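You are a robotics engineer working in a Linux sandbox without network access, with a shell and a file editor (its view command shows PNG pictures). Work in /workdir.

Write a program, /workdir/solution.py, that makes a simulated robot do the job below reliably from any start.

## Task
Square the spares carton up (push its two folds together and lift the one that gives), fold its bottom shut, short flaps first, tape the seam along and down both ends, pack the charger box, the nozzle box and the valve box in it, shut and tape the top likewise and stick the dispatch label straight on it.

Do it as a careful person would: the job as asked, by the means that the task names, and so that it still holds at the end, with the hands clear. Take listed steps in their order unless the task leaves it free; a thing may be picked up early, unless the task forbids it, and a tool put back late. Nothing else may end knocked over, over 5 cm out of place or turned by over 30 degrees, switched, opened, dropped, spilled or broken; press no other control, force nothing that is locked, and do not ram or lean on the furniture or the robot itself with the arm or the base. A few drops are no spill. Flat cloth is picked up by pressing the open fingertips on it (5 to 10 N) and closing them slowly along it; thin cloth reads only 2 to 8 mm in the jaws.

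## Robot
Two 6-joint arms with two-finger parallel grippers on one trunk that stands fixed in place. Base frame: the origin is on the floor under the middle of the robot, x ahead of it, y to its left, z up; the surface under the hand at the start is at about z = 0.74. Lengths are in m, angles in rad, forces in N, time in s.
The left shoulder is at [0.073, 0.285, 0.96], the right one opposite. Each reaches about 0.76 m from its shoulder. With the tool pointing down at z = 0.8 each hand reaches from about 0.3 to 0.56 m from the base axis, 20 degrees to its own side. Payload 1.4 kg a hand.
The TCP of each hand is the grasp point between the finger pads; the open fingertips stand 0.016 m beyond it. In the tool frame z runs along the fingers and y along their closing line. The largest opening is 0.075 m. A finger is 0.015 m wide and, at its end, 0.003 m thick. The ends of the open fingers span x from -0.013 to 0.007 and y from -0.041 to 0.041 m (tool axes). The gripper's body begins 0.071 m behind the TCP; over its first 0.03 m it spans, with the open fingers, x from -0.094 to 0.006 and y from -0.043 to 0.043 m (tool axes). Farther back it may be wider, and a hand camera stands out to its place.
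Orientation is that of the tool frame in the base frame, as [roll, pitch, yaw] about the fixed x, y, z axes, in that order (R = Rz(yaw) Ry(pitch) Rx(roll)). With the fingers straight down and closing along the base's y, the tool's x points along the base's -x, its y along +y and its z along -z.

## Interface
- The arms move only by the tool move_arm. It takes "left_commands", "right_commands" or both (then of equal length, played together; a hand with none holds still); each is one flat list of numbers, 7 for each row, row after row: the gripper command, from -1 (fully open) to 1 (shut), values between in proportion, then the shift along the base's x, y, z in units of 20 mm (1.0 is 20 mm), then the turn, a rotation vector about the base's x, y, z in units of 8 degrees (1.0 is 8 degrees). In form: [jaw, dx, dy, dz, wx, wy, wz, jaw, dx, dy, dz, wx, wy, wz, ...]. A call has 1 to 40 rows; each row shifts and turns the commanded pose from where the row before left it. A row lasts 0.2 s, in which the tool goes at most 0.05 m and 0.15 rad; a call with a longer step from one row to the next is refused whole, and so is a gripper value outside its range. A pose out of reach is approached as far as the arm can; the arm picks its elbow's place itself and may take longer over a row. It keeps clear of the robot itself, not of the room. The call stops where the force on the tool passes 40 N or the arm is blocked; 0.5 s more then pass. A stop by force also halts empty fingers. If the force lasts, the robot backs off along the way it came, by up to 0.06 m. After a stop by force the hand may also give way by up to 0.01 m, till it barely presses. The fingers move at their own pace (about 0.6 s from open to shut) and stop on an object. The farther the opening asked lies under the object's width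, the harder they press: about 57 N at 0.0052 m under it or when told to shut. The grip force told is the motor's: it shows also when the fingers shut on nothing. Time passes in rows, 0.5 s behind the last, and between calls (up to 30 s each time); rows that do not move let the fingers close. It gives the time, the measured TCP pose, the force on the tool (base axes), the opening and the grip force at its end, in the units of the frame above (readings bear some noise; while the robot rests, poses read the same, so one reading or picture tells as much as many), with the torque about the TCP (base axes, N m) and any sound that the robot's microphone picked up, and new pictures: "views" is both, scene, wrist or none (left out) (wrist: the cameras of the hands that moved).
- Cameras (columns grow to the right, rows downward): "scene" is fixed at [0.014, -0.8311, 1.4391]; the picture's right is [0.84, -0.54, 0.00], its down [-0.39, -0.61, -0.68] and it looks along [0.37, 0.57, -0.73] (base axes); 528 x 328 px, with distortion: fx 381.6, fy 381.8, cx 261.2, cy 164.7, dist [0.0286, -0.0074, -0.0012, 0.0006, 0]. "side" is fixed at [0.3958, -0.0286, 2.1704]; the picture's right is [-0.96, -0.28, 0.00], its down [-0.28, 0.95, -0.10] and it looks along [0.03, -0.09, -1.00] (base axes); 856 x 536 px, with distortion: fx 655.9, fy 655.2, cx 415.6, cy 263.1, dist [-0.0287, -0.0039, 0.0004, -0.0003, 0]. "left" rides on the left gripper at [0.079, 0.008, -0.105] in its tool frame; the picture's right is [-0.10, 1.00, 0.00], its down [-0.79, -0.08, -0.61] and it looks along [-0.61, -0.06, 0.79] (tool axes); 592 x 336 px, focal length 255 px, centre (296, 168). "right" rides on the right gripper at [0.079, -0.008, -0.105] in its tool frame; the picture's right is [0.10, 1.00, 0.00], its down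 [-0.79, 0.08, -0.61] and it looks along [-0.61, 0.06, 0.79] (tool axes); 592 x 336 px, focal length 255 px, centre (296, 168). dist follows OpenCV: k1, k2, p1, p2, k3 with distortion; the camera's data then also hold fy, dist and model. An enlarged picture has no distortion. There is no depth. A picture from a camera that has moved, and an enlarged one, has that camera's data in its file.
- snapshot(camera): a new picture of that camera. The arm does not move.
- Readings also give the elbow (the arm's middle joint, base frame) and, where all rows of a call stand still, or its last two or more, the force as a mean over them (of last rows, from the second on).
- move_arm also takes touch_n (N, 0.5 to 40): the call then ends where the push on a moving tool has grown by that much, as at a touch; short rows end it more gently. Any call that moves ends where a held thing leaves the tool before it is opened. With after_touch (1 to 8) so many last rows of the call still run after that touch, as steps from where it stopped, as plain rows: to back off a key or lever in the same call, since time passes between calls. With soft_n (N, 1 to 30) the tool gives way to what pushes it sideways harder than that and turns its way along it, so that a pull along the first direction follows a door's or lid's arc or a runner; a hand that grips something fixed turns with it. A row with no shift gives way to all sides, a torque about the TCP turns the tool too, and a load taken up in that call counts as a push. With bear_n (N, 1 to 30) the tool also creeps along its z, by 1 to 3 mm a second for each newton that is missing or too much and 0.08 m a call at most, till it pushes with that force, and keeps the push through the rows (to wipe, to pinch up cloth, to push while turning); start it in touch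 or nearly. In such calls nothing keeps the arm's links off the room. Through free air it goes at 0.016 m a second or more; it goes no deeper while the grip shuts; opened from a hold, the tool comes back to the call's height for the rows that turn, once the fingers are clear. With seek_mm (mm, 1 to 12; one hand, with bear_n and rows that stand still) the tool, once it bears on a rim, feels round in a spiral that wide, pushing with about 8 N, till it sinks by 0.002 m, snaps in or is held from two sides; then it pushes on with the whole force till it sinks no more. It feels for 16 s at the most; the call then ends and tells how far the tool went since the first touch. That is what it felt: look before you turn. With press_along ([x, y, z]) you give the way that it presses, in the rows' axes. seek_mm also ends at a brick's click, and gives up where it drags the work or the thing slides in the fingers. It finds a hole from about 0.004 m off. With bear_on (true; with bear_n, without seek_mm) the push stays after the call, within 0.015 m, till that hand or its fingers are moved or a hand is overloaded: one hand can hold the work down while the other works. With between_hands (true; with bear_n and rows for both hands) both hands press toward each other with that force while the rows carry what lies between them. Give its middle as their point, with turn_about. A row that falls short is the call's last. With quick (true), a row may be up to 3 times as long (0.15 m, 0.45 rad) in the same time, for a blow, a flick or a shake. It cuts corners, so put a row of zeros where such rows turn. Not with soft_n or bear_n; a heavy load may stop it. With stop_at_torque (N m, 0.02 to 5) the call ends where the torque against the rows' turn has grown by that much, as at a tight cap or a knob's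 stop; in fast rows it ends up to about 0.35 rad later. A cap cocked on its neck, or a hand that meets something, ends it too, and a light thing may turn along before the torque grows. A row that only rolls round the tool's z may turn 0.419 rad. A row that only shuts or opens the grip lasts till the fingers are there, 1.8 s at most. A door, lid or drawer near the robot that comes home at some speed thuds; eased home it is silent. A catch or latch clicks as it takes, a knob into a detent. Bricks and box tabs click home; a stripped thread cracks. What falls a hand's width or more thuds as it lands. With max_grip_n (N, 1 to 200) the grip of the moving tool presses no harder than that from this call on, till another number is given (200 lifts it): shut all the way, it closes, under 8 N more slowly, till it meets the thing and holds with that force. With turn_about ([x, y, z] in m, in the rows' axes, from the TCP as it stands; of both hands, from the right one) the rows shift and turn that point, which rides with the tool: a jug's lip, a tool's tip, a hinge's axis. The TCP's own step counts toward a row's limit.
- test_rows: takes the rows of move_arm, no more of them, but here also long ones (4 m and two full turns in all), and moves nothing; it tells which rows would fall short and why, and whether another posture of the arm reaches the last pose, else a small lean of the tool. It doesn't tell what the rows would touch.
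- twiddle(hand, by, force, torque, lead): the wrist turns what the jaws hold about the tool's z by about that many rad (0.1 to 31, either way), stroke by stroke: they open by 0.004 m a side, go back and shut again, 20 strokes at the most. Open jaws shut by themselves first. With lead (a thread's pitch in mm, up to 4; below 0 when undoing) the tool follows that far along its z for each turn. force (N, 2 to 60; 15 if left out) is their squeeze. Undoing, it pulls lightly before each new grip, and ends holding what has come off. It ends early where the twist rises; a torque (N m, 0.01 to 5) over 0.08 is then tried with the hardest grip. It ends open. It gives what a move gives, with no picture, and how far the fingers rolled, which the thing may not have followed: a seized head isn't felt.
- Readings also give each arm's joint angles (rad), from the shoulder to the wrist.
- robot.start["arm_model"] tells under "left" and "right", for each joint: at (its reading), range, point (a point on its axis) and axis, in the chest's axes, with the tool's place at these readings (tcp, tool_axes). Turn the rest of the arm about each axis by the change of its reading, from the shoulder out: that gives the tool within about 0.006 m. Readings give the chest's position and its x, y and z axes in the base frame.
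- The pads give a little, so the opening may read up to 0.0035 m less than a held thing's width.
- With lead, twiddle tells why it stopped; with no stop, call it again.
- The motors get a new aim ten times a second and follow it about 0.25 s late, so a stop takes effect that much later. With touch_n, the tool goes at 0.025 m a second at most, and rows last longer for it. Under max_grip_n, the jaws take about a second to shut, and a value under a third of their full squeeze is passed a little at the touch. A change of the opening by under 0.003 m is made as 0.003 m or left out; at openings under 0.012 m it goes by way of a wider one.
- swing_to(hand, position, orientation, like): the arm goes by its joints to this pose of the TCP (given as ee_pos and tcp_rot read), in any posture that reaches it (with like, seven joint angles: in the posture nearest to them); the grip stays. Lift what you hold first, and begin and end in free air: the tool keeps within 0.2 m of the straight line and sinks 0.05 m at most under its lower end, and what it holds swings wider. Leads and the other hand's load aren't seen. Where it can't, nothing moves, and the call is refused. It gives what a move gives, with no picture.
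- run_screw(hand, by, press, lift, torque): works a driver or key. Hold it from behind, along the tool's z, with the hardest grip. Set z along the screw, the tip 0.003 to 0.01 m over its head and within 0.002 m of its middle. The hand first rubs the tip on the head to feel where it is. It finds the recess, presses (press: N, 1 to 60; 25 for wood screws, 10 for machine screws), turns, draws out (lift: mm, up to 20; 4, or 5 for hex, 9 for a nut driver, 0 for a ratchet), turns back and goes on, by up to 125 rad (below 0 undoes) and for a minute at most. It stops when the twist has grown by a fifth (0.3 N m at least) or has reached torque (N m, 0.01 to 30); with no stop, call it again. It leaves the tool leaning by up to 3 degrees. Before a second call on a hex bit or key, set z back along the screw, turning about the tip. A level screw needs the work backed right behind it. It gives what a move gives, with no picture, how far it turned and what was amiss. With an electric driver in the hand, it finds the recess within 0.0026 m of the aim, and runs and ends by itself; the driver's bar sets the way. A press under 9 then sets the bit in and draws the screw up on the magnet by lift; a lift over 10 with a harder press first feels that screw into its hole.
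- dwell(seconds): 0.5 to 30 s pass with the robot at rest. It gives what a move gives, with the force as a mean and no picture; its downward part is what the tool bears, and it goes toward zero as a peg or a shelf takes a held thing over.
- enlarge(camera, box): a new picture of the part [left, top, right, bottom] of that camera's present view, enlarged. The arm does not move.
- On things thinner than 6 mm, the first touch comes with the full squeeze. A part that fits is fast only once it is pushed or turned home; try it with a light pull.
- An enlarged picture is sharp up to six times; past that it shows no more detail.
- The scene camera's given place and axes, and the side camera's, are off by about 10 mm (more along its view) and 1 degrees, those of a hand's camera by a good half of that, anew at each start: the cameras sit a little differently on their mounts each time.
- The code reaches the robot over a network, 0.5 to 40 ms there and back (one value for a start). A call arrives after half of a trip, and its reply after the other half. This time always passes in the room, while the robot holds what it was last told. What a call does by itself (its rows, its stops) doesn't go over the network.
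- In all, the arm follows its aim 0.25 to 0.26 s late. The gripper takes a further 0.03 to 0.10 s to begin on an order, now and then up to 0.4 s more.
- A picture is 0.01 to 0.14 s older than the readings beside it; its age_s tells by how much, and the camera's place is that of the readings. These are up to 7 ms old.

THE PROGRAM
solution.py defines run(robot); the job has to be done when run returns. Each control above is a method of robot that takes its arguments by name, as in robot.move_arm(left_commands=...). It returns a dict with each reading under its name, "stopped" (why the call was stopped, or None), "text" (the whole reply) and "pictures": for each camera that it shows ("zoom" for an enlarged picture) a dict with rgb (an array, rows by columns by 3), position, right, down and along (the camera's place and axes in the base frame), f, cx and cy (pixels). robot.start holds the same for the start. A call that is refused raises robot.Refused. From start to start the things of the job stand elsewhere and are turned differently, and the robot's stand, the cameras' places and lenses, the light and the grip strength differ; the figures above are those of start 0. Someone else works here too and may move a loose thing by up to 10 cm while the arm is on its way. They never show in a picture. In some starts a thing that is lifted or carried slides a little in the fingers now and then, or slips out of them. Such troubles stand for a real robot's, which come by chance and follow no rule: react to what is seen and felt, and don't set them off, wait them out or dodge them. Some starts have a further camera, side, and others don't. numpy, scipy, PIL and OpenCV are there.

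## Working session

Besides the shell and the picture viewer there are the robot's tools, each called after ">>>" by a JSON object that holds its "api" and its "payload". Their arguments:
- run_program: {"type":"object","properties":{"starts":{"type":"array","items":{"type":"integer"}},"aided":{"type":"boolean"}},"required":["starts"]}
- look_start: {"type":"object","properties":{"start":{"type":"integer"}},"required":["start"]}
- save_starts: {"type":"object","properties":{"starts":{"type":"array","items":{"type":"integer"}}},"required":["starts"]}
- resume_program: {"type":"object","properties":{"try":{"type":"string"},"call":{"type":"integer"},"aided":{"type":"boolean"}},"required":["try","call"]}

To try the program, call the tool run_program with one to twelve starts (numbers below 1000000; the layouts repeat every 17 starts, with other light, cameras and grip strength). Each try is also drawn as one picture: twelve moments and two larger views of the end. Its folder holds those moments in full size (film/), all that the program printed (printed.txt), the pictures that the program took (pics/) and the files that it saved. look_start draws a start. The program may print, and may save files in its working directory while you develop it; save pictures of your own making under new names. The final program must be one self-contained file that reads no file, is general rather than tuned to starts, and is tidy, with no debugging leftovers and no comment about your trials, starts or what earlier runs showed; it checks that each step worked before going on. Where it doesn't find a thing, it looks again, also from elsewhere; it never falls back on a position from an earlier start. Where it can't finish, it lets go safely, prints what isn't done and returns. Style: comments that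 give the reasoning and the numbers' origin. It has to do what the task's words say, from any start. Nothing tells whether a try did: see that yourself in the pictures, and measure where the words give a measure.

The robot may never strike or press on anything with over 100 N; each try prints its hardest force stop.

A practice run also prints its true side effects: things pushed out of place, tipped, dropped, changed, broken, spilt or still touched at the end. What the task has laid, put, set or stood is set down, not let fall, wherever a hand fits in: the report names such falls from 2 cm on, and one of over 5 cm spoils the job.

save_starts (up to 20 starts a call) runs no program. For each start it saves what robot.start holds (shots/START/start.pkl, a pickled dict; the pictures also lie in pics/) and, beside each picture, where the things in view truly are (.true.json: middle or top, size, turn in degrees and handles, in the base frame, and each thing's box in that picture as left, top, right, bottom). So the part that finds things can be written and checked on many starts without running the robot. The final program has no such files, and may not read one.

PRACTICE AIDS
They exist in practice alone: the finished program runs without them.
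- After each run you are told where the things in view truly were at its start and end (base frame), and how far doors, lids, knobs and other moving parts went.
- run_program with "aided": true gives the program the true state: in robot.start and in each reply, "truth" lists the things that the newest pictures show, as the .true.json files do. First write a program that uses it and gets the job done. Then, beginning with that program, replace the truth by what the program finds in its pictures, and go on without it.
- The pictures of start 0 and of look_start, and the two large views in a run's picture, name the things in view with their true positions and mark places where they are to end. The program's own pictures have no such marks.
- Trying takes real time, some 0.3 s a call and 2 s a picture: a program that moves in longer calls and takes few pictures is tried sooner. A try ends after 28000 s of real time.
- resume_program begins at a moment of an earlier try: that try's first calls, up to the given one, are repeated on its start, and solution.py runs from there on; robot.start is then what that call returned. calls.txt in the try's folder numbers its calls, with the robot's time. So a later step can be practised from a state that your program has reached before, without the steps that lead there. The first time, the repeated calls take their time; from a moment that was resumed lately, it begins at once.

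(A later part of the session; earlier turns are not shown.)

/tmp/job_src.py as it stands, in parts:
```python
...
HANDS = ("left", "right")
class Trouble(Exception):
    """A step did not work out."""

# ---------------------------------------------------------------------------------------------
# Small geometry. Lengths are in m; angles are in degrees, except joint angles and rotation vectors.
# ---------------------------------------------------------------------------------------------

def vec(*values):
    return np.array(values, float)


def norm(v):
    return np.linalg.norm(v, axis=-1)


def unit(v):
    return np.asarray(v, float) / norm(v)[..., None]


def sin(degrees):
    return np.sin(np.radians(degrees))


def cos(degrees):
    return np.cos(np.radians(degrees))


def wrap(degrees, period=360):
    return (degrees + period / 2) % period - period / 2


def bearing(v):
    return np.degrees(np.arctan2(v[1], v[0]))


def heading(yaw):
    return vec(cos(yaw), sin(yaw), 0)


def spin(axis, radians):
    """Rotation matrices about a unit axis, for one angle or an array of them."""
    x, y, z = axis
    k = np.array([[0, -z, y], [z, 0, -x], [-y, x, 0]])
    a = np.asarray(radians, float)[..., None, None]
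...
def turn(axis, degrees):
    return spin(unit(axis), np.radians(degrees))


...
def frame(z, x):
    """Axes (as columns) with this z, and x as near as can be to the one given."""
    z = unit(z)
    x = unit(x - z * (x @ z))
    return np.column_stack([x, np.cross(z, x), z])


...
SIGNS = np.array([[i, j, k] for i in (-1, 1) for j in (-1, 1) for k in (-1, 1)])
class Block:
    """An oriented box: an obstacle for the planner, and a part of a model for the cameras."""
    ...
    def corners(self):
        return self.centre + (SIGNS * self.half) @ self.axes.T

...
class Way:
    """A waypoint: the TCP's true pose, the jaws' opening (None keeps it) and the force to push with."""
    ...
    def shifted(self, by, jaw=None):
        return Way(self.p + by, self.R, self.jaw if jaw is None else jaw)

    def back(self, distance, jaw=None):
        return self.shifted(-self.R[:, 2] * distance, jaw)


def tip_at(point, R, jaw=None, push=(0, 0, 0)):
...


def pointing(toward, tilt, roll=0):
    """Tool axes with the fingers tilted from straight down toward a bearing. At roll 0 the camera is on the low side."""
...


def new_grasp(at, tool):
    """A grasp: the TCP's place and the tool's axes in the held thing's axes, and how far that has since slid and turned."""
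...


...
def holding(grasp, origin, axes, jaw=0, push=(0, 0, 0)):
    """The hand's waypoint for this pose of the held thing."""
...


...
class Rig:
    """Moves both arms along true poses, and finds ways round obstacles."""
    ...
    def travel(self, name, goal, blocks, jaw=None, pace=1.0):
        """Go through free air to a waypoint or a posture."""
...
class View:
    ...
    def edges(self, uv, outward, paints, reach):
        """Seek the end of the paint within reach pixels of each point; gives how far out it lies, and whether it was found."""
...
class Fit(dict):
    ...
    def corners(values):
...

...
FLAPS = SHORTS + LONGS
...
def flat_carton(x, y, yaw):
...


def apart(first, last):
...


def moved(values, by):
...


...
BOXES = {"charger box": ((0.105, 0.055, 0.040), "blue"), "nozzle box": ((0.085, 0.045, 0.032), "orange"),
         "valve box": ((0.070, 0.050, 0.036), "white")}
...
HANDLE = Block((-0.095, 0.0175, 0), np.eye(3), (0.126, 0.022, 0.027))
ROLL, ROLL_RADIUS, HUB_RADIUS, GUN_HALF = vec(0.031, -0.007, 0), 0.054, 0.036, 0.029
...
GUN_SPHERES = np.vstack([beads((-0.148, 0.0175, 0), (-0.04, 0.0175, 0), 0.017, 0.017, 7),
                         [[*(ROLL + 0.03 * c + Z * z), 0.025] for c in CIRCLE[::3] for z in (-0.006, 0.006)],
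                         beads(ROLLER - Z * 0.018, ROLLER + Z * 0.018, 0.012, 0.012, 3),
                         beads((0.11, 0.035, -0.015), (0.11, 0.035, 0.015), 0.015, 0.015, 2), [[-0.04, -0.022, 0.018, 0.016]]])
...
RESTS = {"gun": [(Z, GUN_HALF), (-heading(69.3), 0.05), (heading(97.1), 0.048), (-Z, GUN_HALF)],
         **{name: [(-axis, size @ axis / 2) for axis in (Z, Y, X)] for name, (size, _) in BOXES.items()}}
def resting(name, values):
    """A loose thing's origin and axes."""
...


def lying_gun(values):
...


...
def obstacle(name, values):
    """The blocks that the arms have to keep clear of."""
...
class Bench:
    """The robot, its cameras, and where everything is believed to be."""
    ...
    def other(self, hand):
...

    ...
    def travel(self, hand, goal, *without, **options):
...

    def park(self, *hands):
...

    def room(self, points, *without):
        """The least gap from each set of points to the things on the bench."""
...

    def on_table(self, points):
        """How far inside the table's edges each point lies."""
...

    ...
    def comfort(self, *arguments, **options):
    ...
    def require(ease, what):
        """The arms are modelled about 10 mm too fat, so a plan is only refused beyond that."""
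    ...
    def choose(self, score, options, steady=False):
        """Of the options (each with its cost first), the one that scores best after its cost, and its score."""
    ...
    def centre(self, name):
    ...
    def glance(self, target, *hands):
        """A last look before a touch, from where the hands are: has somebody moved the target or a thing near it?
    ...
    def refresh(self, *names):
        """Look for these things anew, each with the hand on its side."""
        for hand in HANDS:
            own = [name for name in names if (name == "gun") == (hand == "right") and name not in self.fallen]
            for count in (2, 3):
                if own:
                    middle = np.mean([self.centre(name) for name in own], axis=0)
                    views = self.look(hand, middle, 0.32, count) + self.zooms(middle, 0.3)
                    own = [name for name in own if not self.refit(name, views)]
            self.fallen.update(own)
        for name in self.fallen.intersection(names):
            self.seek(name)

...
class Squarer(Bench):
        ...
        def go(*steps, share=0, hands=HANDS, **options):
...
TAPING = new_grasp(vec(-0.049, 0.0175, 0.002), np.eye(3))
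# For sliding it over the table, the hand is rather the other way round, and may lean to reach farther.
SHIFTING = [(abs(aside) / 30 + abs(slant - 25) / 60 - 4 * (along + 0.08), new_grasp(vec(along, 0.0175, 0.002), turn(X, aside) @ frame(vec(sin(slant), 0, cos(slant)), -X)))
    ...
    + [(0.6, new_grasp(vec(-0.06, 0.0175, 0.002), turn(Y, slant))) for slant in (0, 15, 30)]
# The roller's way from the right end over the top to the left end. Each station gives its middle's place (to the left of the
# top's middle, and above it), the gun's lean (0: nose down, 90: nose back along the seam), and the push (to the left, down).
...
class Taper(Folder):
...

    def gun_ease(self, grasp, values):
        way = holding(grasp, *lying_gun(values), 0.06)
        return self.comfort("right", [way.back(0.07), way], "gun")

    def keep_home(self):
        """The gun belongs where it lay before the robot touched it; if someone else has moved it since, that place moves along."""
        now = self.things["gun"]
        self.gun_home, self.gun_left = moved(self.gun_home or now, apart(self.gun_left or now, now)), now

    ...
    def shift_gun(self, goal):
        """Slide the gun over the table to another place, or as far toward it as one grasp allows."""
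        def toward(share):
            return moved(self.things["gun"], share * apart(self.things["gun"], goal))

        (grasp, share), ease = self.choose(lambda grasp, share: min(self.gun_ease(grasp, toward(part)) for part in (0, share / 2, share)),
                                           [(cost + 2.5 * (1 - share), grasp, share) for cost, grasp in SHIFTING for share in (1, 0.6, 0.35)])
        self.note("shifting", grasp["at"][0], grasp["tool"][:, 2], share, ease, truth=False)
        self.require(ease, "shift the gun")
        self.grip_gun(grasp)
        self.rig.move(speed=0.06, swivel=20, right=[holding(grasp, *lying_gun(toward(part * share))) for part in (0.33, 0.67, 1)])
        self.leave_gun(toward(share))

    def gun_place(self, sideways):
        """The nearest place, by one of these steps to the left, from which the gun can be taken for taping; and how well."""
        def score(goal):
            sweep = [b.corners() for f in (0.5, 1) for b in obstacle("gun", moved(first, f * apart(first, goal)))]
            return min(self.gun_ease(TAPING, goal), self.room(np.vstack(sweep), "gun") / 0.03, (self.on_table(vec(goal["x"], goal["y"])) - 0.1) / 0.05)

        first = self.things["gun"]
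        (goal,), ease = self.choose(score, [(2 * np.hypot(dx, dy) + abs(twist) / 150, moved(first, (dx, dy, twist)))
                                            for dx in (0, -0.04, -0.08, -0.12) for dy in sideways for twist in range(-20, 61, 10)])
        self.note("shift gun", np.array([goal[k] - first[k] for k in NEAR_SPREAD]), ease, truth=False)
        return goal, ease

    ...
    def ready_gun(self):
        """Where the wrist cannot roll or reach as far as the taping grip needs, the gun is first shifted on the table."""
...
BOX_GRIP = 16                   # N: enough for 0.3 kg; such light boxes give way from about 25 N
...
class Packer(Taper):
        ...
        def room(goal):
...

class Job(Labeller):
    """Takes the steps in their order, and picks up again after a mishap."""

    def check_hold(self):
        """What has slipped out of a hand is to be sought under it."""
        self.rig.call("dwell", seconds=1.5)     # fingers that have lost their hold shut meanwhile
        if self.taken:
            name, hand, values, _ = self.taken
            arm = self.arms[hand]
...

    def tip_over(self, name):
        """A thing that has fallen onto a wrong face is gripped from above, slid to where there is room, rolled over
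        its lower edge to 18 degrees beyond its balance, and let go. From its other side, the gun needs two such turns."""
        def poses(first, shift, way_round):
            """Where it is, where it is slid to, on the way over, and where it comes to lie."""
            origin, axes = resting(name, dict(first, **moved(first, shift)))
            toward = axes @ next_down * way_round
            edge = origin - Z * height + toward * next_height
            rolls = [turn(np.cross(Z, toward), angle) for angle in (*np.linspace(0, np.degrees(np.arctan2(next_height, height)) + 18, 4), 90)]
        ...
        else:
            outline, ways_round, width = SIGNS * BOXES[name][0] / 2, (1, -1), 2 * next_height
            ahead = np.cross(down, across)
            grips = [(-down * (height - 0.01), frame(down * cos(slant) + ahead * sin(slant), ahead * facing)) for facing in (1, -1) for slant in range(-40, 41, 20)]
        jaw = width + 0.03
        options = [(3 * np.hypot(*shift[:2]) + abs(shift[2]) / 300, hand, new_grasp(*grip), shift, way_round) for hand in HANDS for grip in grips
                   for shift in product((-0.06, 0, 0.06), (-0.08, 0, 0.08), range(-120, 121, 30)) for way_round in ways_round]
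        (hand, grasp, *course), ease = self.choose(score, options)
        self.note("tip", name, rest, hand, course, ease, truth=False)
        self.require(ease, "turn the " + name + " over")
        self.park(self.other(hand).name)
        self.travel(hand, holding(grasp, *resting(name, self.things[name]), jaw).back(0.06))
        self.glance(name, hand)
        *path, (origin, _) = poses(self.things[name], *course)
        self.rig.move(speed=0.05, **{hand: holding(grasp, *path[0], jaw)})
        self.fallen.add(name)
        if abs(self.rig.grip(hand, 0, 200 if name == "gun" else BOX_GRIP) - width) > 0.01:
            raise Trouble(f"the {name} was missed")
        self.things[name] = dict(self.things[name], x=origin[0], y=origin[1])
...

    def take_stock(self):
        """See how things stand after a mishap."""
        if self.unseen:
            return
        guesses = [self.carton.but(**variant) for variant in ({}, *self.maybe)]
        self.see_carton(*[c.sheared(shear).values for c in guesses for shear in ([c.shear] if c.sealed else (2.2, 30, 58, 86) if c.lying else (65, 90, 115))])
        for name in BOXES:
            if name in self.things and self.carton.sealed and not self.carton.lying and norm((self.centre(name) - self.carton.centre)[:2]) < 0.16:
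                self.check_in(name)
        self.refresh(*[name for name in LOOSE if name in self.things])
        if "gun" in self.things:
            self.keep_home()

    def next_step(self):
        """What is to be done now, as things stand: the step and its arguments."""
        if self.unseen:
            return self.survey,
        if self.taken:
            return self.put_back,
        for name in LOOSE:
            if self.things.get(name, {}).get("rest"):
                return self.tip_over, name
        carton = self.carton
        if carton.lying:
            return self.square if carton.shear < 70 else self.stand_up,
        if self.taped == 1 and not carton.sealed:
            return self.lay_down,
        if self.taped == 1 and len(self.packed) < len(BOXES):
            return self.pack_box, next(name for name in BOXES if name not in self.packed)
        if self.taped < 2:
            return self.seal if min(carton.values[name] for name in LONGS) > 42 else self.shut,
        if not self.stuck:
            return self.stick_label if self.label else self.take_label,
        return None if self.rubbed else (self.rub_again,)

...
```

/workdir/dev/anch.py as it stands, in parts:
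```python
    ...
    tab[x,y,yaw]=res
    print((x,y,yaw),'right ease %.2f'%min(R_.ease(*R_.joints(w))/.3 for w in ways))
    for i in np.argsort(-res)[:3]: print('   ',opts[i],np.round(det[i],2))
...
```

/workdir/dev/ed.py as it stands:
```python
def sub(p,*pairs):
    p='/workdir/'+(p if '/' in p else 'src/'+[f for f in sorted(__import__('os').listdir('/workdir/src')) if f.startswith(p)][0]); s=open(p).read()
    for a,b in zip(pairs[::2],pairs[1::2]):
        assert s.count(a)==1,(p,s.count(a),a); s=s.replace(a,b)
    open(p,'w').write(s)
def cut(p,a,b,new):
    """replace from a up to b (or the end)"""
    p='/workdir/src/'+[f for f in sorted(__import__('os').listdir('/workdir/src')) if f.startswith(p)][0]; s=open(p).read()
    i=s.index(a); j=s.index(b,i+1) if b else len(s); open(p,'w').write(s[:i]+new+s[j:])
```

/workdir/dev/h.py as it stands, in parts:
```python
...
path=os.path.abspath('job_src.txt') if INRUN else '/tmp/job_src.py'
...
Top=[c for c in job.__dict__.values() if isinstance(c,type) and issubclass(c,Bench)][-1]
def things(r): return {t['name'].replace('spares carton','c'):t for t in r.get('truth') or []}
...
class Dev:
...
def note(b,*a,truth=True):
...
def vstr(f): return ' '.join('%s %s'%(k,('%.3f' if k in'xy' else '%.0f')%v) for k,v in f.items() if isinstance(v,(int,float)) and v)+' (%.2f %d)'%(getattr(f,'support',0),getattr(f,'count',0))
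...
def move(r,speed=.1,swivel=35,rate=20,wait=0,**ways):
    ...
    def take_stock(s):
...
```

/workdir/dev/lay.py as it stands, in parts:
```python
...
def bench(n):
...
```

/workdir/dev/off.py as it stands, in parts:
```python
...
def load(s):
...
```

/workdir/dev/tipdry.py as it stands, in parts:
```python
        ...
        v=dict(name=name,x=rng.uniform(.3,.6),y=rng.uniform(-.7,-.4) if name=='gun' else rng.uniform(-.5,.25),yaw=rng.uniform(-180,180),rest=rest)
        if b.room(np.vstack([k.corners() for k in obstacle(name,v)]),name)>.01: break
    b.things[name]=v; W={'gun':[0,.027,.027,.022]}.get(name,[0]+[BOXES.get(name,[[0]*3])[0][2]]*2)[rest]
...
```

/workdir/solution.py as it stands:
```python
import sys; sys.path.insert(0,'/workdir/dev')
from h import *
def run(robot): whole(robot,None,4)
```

```bash
cd /workdir && cat > /tmp/e.py <<'E'
import sys; sys.path.insert(0,'dev')
from ed import *
sub('e','''if (name == "gun") == (hand == "right") and name''','''if (self.centre(name)[1] < -0.2) == (hand == "right") and name''')
sub('z','''course, ease, truth=False)
''','''course, ease, truth=False)
        self.note_why(hand, [holding(grasp, *pose, jaw) for pose in poses(self.things[name], *course)[:-1]], name)
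''')
E
python /tmp/e.py; echo "Bench.note_why=lambda b,*a,**k: b.rig.robot.log('   ',why(b,*a,**k))" >> dev/h.py; sed -i 's/if b.room(np.vstack/if np.hypot(v["x"]-.39,v["y"]+.2)>.14 and b.room(np.vstack/' dev/tipdry.py; cd dev; python tipdry.py 1 2>&1 | grep -v trouble | cut -c1-200
```

```text
x 0.585 y -0.657 yaw 162 rest 2 (0.00 0) [2 0s] tip gun 2 right [(0, 0, -30), 1] -11.112 |  |
[2 0s]     J4 0.04 reach -0.231 table 30 | J4 0.04 reach -0.232 table 30 | J4 0.07 reach -0.220 table 26 | J4 0.07 reach -0.215 table 22 | J4 0.04 reach -0.218 table 19
   2s
x 0.394 y -0.573 yaw 118 rest 2 (0.00 0) [2 0s] tip gun 2 right [(0, 0, 0), 1] -4.258 |  |
[2 0s]     J4 0.02 reach -0.024 body 39 | J4 0.02 reach -0.024 body 39 | J4 0.07 reach -0.006 body 34 | J4 0.19 reach 0.003 table 29 | J4 0.13 reach 0.001 table 17
   2s
x 0.465 y -0.479 yaw 91 rest 1 (0.00 0) [2 0s] tip charger box 1 right [(0, 0, 0), 1] 1.0 |  |
[2 0s]     J4 0.59 gun 28 | J4 0.59 gun 28 | J6 1.07 carto 34 | J5 0.89 carto 21 | J5 0.66 table 16
   1s
x 0.525 y -0.290 yaw -5 rest 1 (0.00 0) [2 0s] tip valve box 1 right [(0, 0, 30), 1] -1.08 |  |
[2 0s]     J4 0.39 reach 0.024 carto -7 | J4 0.41 reach 0.027 carto -16 | J4 0.63 carto -16 | J5 0.67 carto -15 | J5 0.35 carto -14
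   9s
x 0.588 y -0.483 yaw 15 rest 1 (0.00 0) [2 0s] tip gun 1 right [(0, 0, -30), 1] 1.0 |  |
[2 0s]     J5 0.85 table 41 | J3 1.05 table 41 | J5 0.93 table 40 | J5 0.63 table 32 | J5 0.36 table 20
   0s
x 0.383 y -0.652 yaw 169 rest 3 (0.00 0) [2 0s] tip gun 3 right [(0, 0, 30), 1] -4.74 |  |
[2 0s]     J4 0.12 reach -0.044 body 45 | J4 0.11 reach -0.011 self 46 | J4 0.81 table 45 | J5 0.45 table 24 | J5 0.03 table -16
   2s
x 0.484 y 0.188 yaw -166 rest 1 (0.00 0) [2 0s] tip charger box 1 left [(0, 0, 0), -1] -0.049 |  |
[2 0s]     J5 0.91 nozzl 0 | J5 0.91 nozzl 0 | J3 0.80 nozzl 17 | J3 0.67 table 33 | J4 0.51 table 13
   9s
x 0.563 y -0.146 yaw -81 rest 2 (0.00 0) [2 0s] tip valve box 2 right [(0, 0, 30), 1] -0.745 |  |
[2 0s]     J4 0.80 carto -9 | J4 0.77 carto -10 | J4 0.98 carto -5 | J5 0.86 carto -10 | J5 0.58 carto -5
   7s
x 0.494 y -0.484 yaw 121 rest 3 (0.00 0) [2 0s] tip gun 3 right [(0, 0, 90), 1] -3.972 |  |
[2 0s]     J4 0.11 reach -0.020 self 46 | J4 0.11 reach -0.021 carto 20 | J4 0.55 reach 0.021 carto 42 | J5 0.39 carto 0 | J5 -0.07 carto -43
   2s
x 0.385 y -0.635 yaw 50 rest 1 (0.00 0) [2 0s] tip gun 1 right [(-0.06, 0.08, -60), 1] -3.481 |  |
[2 0s]     J4 0.19 reach 0.011 table 48 | J6 -0.13 body 11 | J6 -0.04 body 40 | J6 0.07 table 35 | J6 0.19 table 23
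   2s
```

```bash
cd /workdir && cat > /tmp/e.py <<'E'
import sys; sys.path.insert(0,'dev')
from ed import *
cut('z','    def tip_over(self, name):','    def take_stock(self):','')
sub('z','class Job(Labeller):','class Job(Righter):','return self.tip_over, name','return self.set_right, name')
open('src/k_falls.py','w').write('''

# ---------------------------------------------------------------------------------------------
# Setting right what has fallen onto a wrong face
# ---------------------------------------------------------------------------------------------

FLIPPED = 3                                                 # the gun's rest on its other side
FLIPPING_PLACE = dict(x=0.47, y=-0.52, yaw=52)              # lying so, the right arm can roll it toward the robot


class Righter(Labeller):
    """Gives a fallen thing one quarter turn at a time, till it lies as it should."""

    def push_gun_over(self):
        """A gun that stands on edge is half as wide as its roll is high, so a push near the top tips it without sliding."""
        def ways(R):
            origin, axes = lying_gun(self.things["gun"])
            top = origin + axes @ ROLL + Z * (ROLL_RADIUS - 0.014)
            return [tip_at(top + axes[:, 2] * along + Z * up, R, 0) for along, up in ((-0.06, 0.06), (-0.06, 0), (0.035, 0), (0.035, 0.06))]

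        options = [(tilt / 100, pointing(toward, tilt, roll)) for toward in range(-90, 61, 30) for tilt in (10, 25, 40, 55) for roll in range(0, 360, 45)]
        (R,), ease = self.choose(lambda R: self.comfort("right", ways(R)[:2], "gun", touched=obstacle("gun", self.things["gun"])) / 2
                                 + self.comfort("right", ways(R), "gun") / 2, options)
        self.note("push over", R[:, 2], ease, truth=False)
        self.require(ease, "push the gun over")
        self.travel("right", ways(R)[0])
        self.rig.move(speed=0.04, right=ways(R)[1:])

    def roll_over(self, name):
        """Grip a box or the flipped gun from above, slide it to where there is room, roll it over its lower edge
        to 18 degrees beyond its balance, and let go. Gives whether there was room for that."""
        def poses(shift, way_round):
            origin, axes = resting(name, dict(first, **moved(first, shift)))
            toward = axes @ next_down * way_round
            edge = origin - Z * height + toward * next_height
            rolls = [turn(np.cross(Z, toward), angle) for angle in (*np.linspace(0, np.degrees(np.arctan2(next_height, height)) + 18, 4), 90)]
            return [(edge + R @ (origin - edge), R @ axes) for R in rolls]

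        def ways(grasp, aside, course):
            origin, axes = resting(name, first)
            pick = Way(origin + axes @ grasp["at"], axes @ turn(np.cross(down, across), aside) @ grasp["tool"], width + 0.03)
            return [pick.back(0.06), pick] + [holding(grasp, *pose, pick.jaw) for pose in poses(*course)[:-1]]

        def score(hand, grasp, aside, course):
            ease = self.comfort(hand, ways(grasp, aside, course), name)
            if ease < -1:
                return ease
            now, *later = (origin + outline @ axes.T for origin, axes in [resting(name, first)] + poses(*course))
            return min(ease, (self.room(np.vstack(later), name) - min(self.room(now, name), 0.015)) / 0.015 + 0.7, self.on_table(later[-1]).min() / 0.03)

        first = self.things[name]
        (down, height), (next_down, next_height) = RESTS[name][first["rest"]], RESTS[name][name == "gun"]
        across = np.round(next_down)
        if name == "gun":
            hands, outline, ways_round, width = ["right"], GUN_SPHERES[:, :3], (1,), 2 * HANDLE.half[1]
            grips = [(vec(along, 0.0175, 0), frame(down * cos(slant) + X * sin(slant), X * facing))
                     for along, facing, slants in ((-0.065, 1, (0, 15, 30)), (-0.11, -1, (15, 30, 45))) for slant in slants]
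        else:
            hands, outline, ways_round, width = HANDS, SIGNS * BOXES[name][0] / 2, (1, -1), 2 * next_height
            ahead = np.cross(down, across)
            grips = [(-down * (height - 0.01), frame(down * cos(slant) + ahead * sin(slant), ahead * facing)) for facing in (1, -1) for slant in range(-40, 41, 20)]
        picks = [(abs(aside) / 60, hand, new_grasp(*grip), aside) for hand in hands for grip in grips for aside in (0, -15, 15)]
        picks = sorted(picks, key=lambda pick: pick[0] - self.comfort(pick[1], ways(*pick[2:], (np.zeros(3), 1))[:2], name))[:6]
        courses = product(product((-0.06, 0, 0.06), (-0.08, 0, 0.08), range(-90, 91, 30)), ways_round)
        (hand, *plan), ease = self.choose(score, [(cost + 3 * np.hypot(*course[0][:2]) + abs(course[0][2]) / 300, *pick, course)
                                                  for course in courses for cost, *pick in picks])
        self.note("roll over", name, first["rest"], hand, plan[1:], ease, truth=False)
        self.note_why(hand, ways(*plan), name)
        if ease < (0 if name == "gun" else -0.7):
            return False
        self.park(self.other(hand).name)
        self.travel(hand, ways(*plan)[0])
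        self.glance(name, hand)
        first = self.things[name]
        _, pick, *path = ways(*plan)
        self.rig.move(speed=0.05, **{hand: pick})
        if abs(self.rig.grip(hand, 0, 200 if name == "gun" else BOX_GRIP) - width) > 0.012:
            raise Trouble(f"the {name} was missed")
        self.things[name] = dict(first, **dict(zip("xy", poses(*plan[-1])[-1][0])))
        self.rig.move(speed=0.05, swivel=20, wait=0.4, **{hand: [way.shifted(0, 0) for way in path]})
        self.rig.grip(hand, pick.jaw)
        self.rig.move(speed=0.04, **{hand: [path[-1].back(0.05), path[-1].back(0.05).shifted(Z * 0.07)]})
        return True

    def set_right(self, name):
        self.refresh(name)
        rest = self.things[name].get("rest")
        self.fallen.add(name)
        if name == "gun" and rest:
            self.park("left")
            if rest != FLIPPED:
                self.push_gun_over()
            elif not self.roll_over(name):
                self.shift_gun(FLIPPING_PLACE)
            self.gun_left = None
        elif rest and not self.roll_over(name):
            raise Trouble(f"there is no room to turn the {name} over")
        self.refresh(name)
''')
cut('h','# For sliding it over the table','# The roller\'s way from','''# For sliding it over the table, the hand is rather the other way round, and may lean to reach farther: (cost, place on the handle, tool axes).
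SHIFTING = [(abs(aside) / 30 + abs(slant - 25) / 60 + 4 * abs(along + 0.08) + 0.4 * (facing > 0), vec(along, 0.0175, 0),
             turn(X, aside) @ frame(vec(sin(slant), 0, cos(slant)), X * facing))
            for along in (-0.06, -0.08, -0.11, -0.135) for slant in (-45, -30, -15, 0, 15, 25, 35) for aside in range(-20, 21, 10) for facing in (-1, 1)]
''')
cut('h','    def gun_ease(self, grasp, values):','    def keep_home(','''    def gun_ease(self, grasp, values):
        origin, axes = lying_gun(values)
        way = holding(grasp, origin, axes, 0.06)
        return self.comfort("right", [way.back(0.07), way], "gun", touched=[Block(origin + axes @ ROLL, axes, (0.1, 0.1, 0.05))])

''')
sub('h','''            return moved(self.things["gun"], share * apart(self.things["gun"], goal))

        (grasp, share), ease = self.choose(lambda grasp, share: min(self.gun_ease(grasp, toward(part)) for part in (0, share / 2, share)),
                                           [(cost + 2.5 * (1 - share), grasp, share) for cost, grasp in SHIFTING for share in (1, 0.6, 0.35)])
''','''            return dict(self.things["gun"], **moved(self.things["gun"], share * apart(self.things["gun"], goal)))

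        over = turn(X, 180 * bool(self.things["gun"].get("rest")))      # it may have fallen onto its other side
        grasps = [(cost, new_grasp(at + over @ Z * 0.002, over @ tool)) for cost, at, tool in SHIFTING]
        (grasp, share), ease = self.choose(lambda grasp, share: min(self.gun_ease(grasp, toward(part)) for part in (0, share / 2, share)),
                                           [(cost + 2.5 * (1 - share), grasp, share) for cost, grasp in grasps for share in (1, 0.6, 0.35)])
''')
E
python /tmp/e.py; cat > dev/tipdry.py <<'E'
from lay import *
import h
def read(r,reply):
    for a in r.arms.values():
        if a.aim is not None: a.q=a.aim; a.width=max(a.jaw,0.003)
Bench.refit=lambda *a,**k:True; Bench.snap=lambda *a:None; Bench.zooms=lambda *a:[]; Bench.seek=lambda b,n:b.fallen.discard(n); Bench.note_why=lambda *a:0
READ=Rig.read; rng=np.random.default_rng(int(sys.argv[1])); g=Rig.grip
def grip(r,*a):
    g(r,*a); f=sys._getframe(1); return f.f_locals.get('width',.021)
Rig.grip=grip
ro=Top.roll_over
def roll_over(b,n):
    ok=ro(b,n)
    if ok: b.things[n]['rest']=int(n=='gun')
    return ok
Top.roll_over=roll_over
po=Top.push_gun_over
def push(b): po(b); b.things['gun']['rest']=0
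Top.push_gun_over=push
for i in range(int(sys.argv[2])):
    Rig.read=READ; b,d=bench(14); Rig.read=read; b.gun_home=b.things['gun']
    b.things['carton']=dict(flat_carton(.39,-.2,-63),lying=False,shear=89,**dict.fromkeys(FLAPS,60.))
    name=['gun','gun','charger box','gun','gun','valve box'][i%6]; rest=int(rng.choice([0,1,2,3,3] if name=='gun' else [1,2]))
    while 1:
        v=dict(name=name,x=rng.uniform(.3,.57),y=rng.uniform(-.65,-.4) if name=='gun' else rng.uniform(-.5,.25),yaw=rng.uniform(-180,180),rest=rest)
        if np.hypot(v["x"]-.39,v["y"]+.2)>.14 and b.room(np.vstack([k.corners() for k in obstacle(name,v)]),name)>.02: break
    b.things[name]=v; L=[]; d.log=lambda *a:L.append(' '.join(str(x) for x in a if not isinstance(x,(list,np.ndarray)) and str(x) not in'|'))
    t=time.time(); print(name[:3],vstr(v)[:-9],end=': ')
    try:
        for k in range(6):
            if b.things[name]['rest']: b.set_right(name)
        if name=='gun': b.ready_gun(); L.append('ease %.2f'%b.gun_ease(TAPING,b.things['gun']))
    except Trouble: pass
    print('; '.join(l for l in L if not l.startswith(('shift gun','bent'))).replace('roll over','ro').replace('shifting','sh'),'%.0fs'%(time.time()-t))
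E
cd dev; python tipdry.py 1 12 2>&1 | cut -c1-260 & python tipdry.py 2 12 > /tmp/o2 2>&1; wait; cut -c1-260 /tmp/o2
```

```text
gun x 0.557 y -0.614 yaw 162 rest 2: push over 1.0; sh -0.06 1 -1.352; trouble: there is no room to shift the gun 3s
gun x 0.384 y -0.544 yaw 118 rest 2: push over 1.0; ease 0.80 1s
cha x 0.448 y -0.479 yaw 91 rest 1: ro charger box 1 right 1.0 1s
gun x 0.445 y -0.568 yaw 104 rest 2: push over 1.0; sh -0.06 1 0.76; ease 1.00 2s
gun x 0.422 y -0.616 yaw -35: sh -0.08 1 1.0; ease 0.91 1s
val x 0.375 y -0.380 yaw 169 rest 1: ro valve box 1 right -0.346 5s
gun x 0.331 y -0.494 yaw 100 rest 2: push over 1.0; ease 1.00 1s
gun x 0.466 y -0.421 yaw -166 rest 2: push over 0.82; ease 0.80 2s
cha x 0.424 y -0.453 yaw 51 rest 2: ro charger box 2 right 1.0 1s
gun x 0.530 y -0.502 yaw -86 rest 2: push over 1.0; ease 0.61 1s
gun x 0.438 y -0.522 yaw 91 rest 1: push over 1.0; ease 0.52 1s
val x 0.513 y -0.356 yaw 109 rest 2: ro valve box 2 right 0.668 5s
gun x 0.381 y -0.446 yaw -147 rest 3: ro gun 3 right -1.68; sh -0.08 1 1.0; ro gun 3 right -0.941; sh -0.08 1 1.0; ro gun 3 right -0.941; sh -0.08 1 1.0; ro gun 3 right -0.941; sh -0.08 1 1.0; ro gun 3 right -0.941; sh -0.08 1 1.0; ro gun 3 right -0.941; sh -0
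gun x 0.462 y -0.468 yaw -112 rest 1: push over 1.0; sh -0.08 1 0.535; ease 1.00 3s
cha x 0.374 y -0.007 yaw 22 rest 2: ro charger box 2 left 1.0 1s
gun x 0.341 y -0.542 yaw 61: ease 1.00 0s
gun x 0.406 y -0.603 yaw -55 rest 3: ro gun 3 right -0.941; sh -0.08 1 1.0; ro gun 3 right -0.941; sh -0.08 1 1.0; ro gun 3 right -0.941; sh -0.08 1 1.0; ro gun 3 right -0.941; sh -0.08 1 1.0; ro gun 3 right -0.941; sh -0.08 1 1.0; ro gun 3 right -0.941; sh -0
val x 0.487 y -0.420 yaw -142 rest 1: ro valve box 1 right 0.873 2s
gun x 0.539 y -0.480 yaw 126 rest 3: ro gun 3 right -4.317; sh -0.06 1 1.0; ro gun 3 right -0.941; sh -0.08 1 1.0; ro gun 3 right -0.941; sh -0.08 1 1.0; ro gun 3 right -0.941; sh -0.08 1 1.0; ro gun 3 right -0.941; sh -0.08 1 1.0; ro gun 3 right -0.941; sh -0
gun x 0.474 y -0.548 yaw 6 rest 1: push over 1.0; sh -0.08 1 1.0; ease 0.94 1s
cha x 0.358 y -0.424 yaw -166 rest 2: ro charger box 2 right 0.983 2s
gun x 0.490 y -0.536 yaw 143 rest 2: push over 1.0; sh -0.08 1 0.433; ease 0.89 3s
gun x 0.404 y -0.407 yaw 33 rest 1: push over -0.016; sh -0.08 1 1.0; ease 0.51 3s
val x 0.330 y -0.485 yaw 120 rest 2: ro valve box 2 right 0.924 1s
```

```bash
cd /workdir/dev && cat > /tmp/t.py <<'E'
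import sys; sys.path.insert(0,'/workdir/dev')
from lay import *
b,d=bench(14); b.things['carton']=dict(flat_carton(.39,-.2,-63),lying=False,shear=89,**dict.fromkeys(FLAPS,60.))
(down,height),(nd,nh)=RESTS['gun'][3],RESTS['gun'][1]
res=[]
for x,y,yaw in product((.3,.36,.42,.48),(-.52,-.58,-.64),range(-200,-40,20)):
    v=dict(x=x,y=y,yaw=yaw,rest=3); o,a=resting('gun',v); t=a@nd; e=o-Z*height+t*nh
    P=[(e+R@(o-e),R@a) for R in [turn(np.cross(Z,t),g) for g in np.linspace(0,78,4)]]
    for al,f,sl in [(-.065,1,0),(-.065,1,15),(-.065,1,30),(-.11,-1,15),(-.11,-1,30),(-.08,-1,30)]:
        g=new_grasp(vec(al,.0175,0),frame(down*cos(sl)+X*sin(sl),X*f)); W=[holding(g,*p,.052) for p in P]
        res.append((b.comfort('right',W,'gun'),x,y,yaw,al,f,sl,W))
res.sort(key=lambda r:-r[0])
for r in res[:10]: print(np.round(r[:-1],2),why(b,'right',r[-1],'gun'))
E
python /tmp/t.py
```

```text
[ -0.96   0.36  -0.64 -60.    -0.11  -1.    15.  ] J3 0.99 table 49 | J3 0.69 body 19 | J5 0.42 body 19 | J4 -0.02 table -14
[  -0.96    0.36   -0.64 -140.     -0.11   -1.     15.  ] J6 0.23 table 49 | J6 0.12 table 41 | J6 0.12 table 22 | J5 0.05 table -14
[  -1.12    0.3    -0.58 -180.     -0.06    1.      0.  ] J4 0.65 table 50 | J5 0.84 table 45 | J5 0.38 table 24 | J5 -0.04 table -16
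[  -1.12    0.3    -0.64 -180.     -0.06    1.      0.  ] J4 0.48 table 50 | J4 0.80 table 45 | J5 0.38 table 24 | J5 -0.08 table -16
[  -1.12    0.3    -0.64 -160.     -0.06    1.      0.  ] J4 0.60 table 50 | J5 0.91 table 45 | J5 0.47 table 24 | J5 0.06 table -16
[  -1.12    0.42   -0.58 -160.     -0.06    1.      0.  ] J4 0.11 reach -0.001 self 46 | J4 0.72 table 45 | J5 0.40 table 24 | J5 -0.06 table -16
[  -1.12    0.36   -0.64 -160.     -0.06    1.      0.  ] J4 0.36 reach 0.015 table 49 | J5 0.89 table 45 | J5 0.45 table 24 | J5 0.03 table -16
[  -1.12    0.36   -0.64 -140.     -0.06    1.      0.  ] J4 0.54 table 50 | J6 0.81 table 45 | J5 0.64 table 24 | J4 0.15 table -16
[  -1.5     0.42   -0.64 -140.     -0.06    1.      0.  ] J4 0.11 reach -0.002 self 46 | J6 0.87 table 45 | J5 0.60 table 24 | J5 0.30 carto -22
[  -1.55    0.36   -0.58 -160.     -0.06    1.      0.  ] J4 0.55 table 50 | J5 0.87 table 45 | J5 0.41 table 24 | J5 -0.05 carto -23
```

```bash
cd /workdir/dev && sed -i 's/np.linspace(0,78,4)/np.linspace(0,73,4)/; s/\*p,.052/*p,.036/; s/(-.065,1,0),(-.065,1,15),(-.065,1,30)/(-.055,1,0),(-.055,1,12),(-.055,1,-12)/; s/(.3,.36,.42,.48)/(.38,.42,.46)/; s/range(-200,-40,20)/range(-180,-40,15)/' /tmp/t.py && python /tmp/t.py; python - <<'E'
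import pickle,numpy as np
E=pickle.load(open('/workdir/dev/edges.pkl','rb'))
for n,e in E.items():
    f=lambda x,y:-(np.array([x,y])@e[:,:2].T+e[:,2]).max()
    print(n,'%.2f %.2f'%(f(.3,-.6),f(.45,-.75)),end='; ')
E
```

```text
[   0.51    0.38   -0.64 -165.     -0.06    1.    -12.  ] J4 0.54 reach 0.027 table 50 | J4 1.04 table 54 | J5 0.65 table 44 | J5 0.24 table 7
[   0.51    0.38   -0.64 -135.     -0.06    1.    -12.  ] J4 0.55 table 50 | J6 0.64 table 54 | J6 0.61 table 44 | J4 0.19 table 7
[   0.51    0.42   -0.64 -135.     -0.06    1.    -12.  ] J4 0.39 reach 0.017 table 50 | J6 0.69 table 54 | J6 0.64 table 44 | J4 0.34 table 7
[   0.37    0.38   -0.64 -180.     -0.06    1.    -12.  ] J4 0.54 reach 0.020 table 50 | J4 0.85 table 54 | J5 0.55 table 44 | J5 0.11 table 7
[   0.27    0.38   -0.58 -180.     -0.06    1.    -12.  ] J4 0.75 table 50 | J4 0.92 table 54 | J5 0.52 table 44 | J5 0.08 table 7
[   0.26    0.42   -0.58 -180.     -0.06    1.    -12.  ] J4 0.61 reach 0.028 table 50 | J4 0.77 table 54 | J5 0.51 table 44 | J5 0.08 reach 0.029 table 7
[   0.24    0.46   -0.64 -105.     -0.06    1.    -12.  ] J6 0.16 reach 0.011 table 50 | J6 0.17 table 54 | J6 0.17 table 44 | J4 0.07 table 7
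[   0.24    0.42   -0.64 -120.     -0.06    1.    -12.  ] J6 0.38 reach 0.030 table 50 | J6 0.41 table 54 | J6 0.39 table 44 | J4 0.07 table 7
[   0.09    0.38   -0.64 -150.     -0.06    1.    -12.  ] J4 0.55 table 50 | J6 0.90 table 54 | J5 0.80 table 44 | J5 0.46 carto 1
[   0.01    0.46   -0.58 -165.     -0.06    1.    -12.  ] J4 0.29 reach 0.000 table 50 | J4 0.81 table 54 | J5 0.57 table 44 | J5 0.14 carto 0
0 0.08 0.20; 1 0.09 0.12; 3 -0.01 0.07; 5 0.04 0.11; 7 0.12 0.12; 8 0.14 0.12; 9 -0.02 0.13; 10 0.05 0.12; 12 0.04 0.16; 13 0.05 0.11; 14 0.04 0.12; 16 -0.01 0.12; 
```

```bash
cd /workdir && cat > /tmp/e.py <<'E'
import sys; sys.path.insert(0,'dev')
from ed import *
sub('k','''FLIPPED = 3                                                 # the gun's rest on its other side
FLIPPING_PLACE = dict(x=0.47, y=-0.52, yaw=52)              # lying so, the right arm can roll it toward the robot
''','''FLIPPED = 3                                         # the gun's rest on its other side
FLIPPING_PLACE = dict(x=0.42, y=-0.64, yaw=-135)    # lying so, the right arm can roll it toward the robot
''','to 18 degrees beyond','to 14 degrees beyond','height)) + 18, 4)','height)) + 14, 4)',
'''[holding(grasp, *pose, pick.jaw) for pose''','''[holding(grasp, *pose, width + 0.014) for pose''',
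'''            ease = self.comfort(hand, ways(grasp, aside, course), name)
''','''            path = ways(grasp, aside, course)
            ease = min(self.comfort(hand, part, name) for part in (path[:2], path[2:]))
''',
'''            grips = [(vec(along, 0.0175, 0), frame(down * cos(slant) + X * sin(slant), X * facing))
                     for along, facing, slants in ((-0.065, 1, (0, 15, 30)), (-0.11, -1, (15, 30, 45))) for slant in slants]
''','''            grips = [(vec(-0.055, 0.0175, 0), frame(down * cos(slant) + X * sin(slant), X)) for slant in (-12, 0)]
''','if ease < (0 if name == "gun" else -0.7):','if ease < (-0.2 if name == "gun" else -0.7):','self.rig.grip(hand, pick.jaw)','self.rig.grip(hand, path[-1].jaw)')
E
python /tmp/e.py; cd dev; python tipdry.py 2 12 2>&1 | grep -v "rest [12]" | cut -c1-230 & python tipdry.py 3 12 > /tmp/o2 2>&1; wait; cut -c1-230 /tmp/o2
```

```text
gun x 0.381 y -0.446 yaw -147 rest 3: ro gun 3 right -0.848; sh -0.06 1 0.455; ro gun 3 right 0.293; push over 1.0; ease 1.00 7s
gun x 0.341 y -0.542 yaw 61: ease 1.00 0s
gun x 0.406 y -0.603 yaw -55 rest 3: ro gun 3 right -5.014; sh -0.08 1 0.82; ro gun 3 right 0.293; push over 1.0; ease 1.00 5s
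gun x 0.539 y -0.480 yaw 126 rest 3: ro gun 3 right -2.1; sh -0.08 1 0.433; ro gun 3 right 0.293; push over 1.0; ease 1.00 7s
gun x 0.325 y -0.542 yaw -8 rest 3: ro gun 3 right -4.461; sh -0.08 1 0.82; ro gun 3 right 0.293; push over 1.0; ease 1.00 5s
gun x 0.343 y -0.466 yaw -139: sh -0.08 1 0.273; sh -0.08 1 1.0; ease 1.00 4s
cha x 0.475 y 0.022 yaw -75 rest 1: ro charger box 1 left 0.213 6s
gun x 0.300 y -0.407 yaw -73 rest 1: push over 1.0; sh -0.06 1 0.15; sh -0.08 1 1.0; ease 1.00 4s
gun x 0.541 y -0.504 yaw -10: sh -0.08 1 1.0; ease 1.00 1s
val x 0.509 y -0.477 yaw 75 rest 1: ro valve box 1 right 1.0 1s
gun x 0.325 y -0.485 yaw 155 rest 2: push over 1.0; ease 1.00 1s
gun x 0.356 y -0.492 yaw -73 rest 1: push over 1.0; sh -0.06 1 1.0; sh -0.08 1 1.0; ease 1.00 2s
cha x 0.478 y 0.012 yaw 115 rest 1: ro charger box 1 left -0.063 6s
gun x 0.328 y -0.438 yaw -38 rest 3: ro gun 3 right -4.755; sh -0.06 1 0.267; ro gun 3 right 0.293; push over 1.0; ease 1.00 7s
gun x 0.340 y -0.475 yaw -75 rest 3: ro gun 3 right -1.501; sh -0.06 1 0.566; ro gun 3 right 0.293; push over 1.0; ease 1.00 7s
val x 0.530 y -0.373 yaw 167 rest 1: ro valve box 1 right 0.396 7s
```

```bash
cd /workdir && dev/R - "
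n=int(os.getcwd().split('start')[-1]) if INRUN else 5
rng=np.random.default_rng(n)
def recover(hand):
    b.rig.grip(hand,.075); b.rig.call('dwell',seconds=1); b.rig.move(**{hand:b.arms[hand].here().back(.04)}); b.rig.grip(hand,0)
    for r in (b.check_hold,b.get_clear,b.put_back,b.check_hold,b.take_stock): b.attempt(r)
    b.work(lambda: next(((b.set_right,k) for k in LOOSE if b.things.get(k,{}).get('rest')),None))
if n in (5,11,14):
    for lean,tilt,z in {5:[(0,20,.93),(90,0,.83),(-10,0,.98)],11:[(90,25,.86),(0,0,.95),(40,20,.92)],14:[(-30,0,.9),(10,25,.92),(70,10,.95)]}[n]:
        d.log('TRIAL',lean,tilt,z)
        if not b.attempt(b.ready_gun): continue
        b.take_gun(); u=heading(-110); w=np.cross(Z,u)
        A=turn(u,tilt)@turn(w,-lean)@np.column_stack([-Z,-u,w])
        b.travel('right',holding(TAPING,vec(.5,-.57,z),A)); recover('right')
    b.attempt(b.ready_gun); b.attempt(b.take_gun); b.attempt(b.return_gun)
else:
    for name in BOXES:
        d.log('TRIAL',name); b.refresh(name)
        (pick,),e=b.choose(lambda p:b.comfort('left',picking(b.things[name],*p),name),[(abs(s)/200,(box_grasp(name,s,1),t,0)) for s in range(-45,46,15) for t in(0,180)])
        if e<-.5: continue
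        b.take_box('left',name,pick); g=pick[0]; old_=b.taken[2]
        opts=[(0,holding(g,vec(old_['x'],old_['y'],.84),turn(Z,y)@turn(*rot))) for y in range(0,360,20) for rot in ([(X,65),(X,-65)] if (n+len(name))%3 else [(Y,80),(Y,-80)])]
        (w,),e=b.choose(lambda w:b.comfort('left',[w],name),opts); d.log('drop',e)
        b.travel('left',w); recover('left')
" && python - <<'E'
import ast; ast.parse(open('/workdir/solution.py').read())
E
```

```text
(no output)
```

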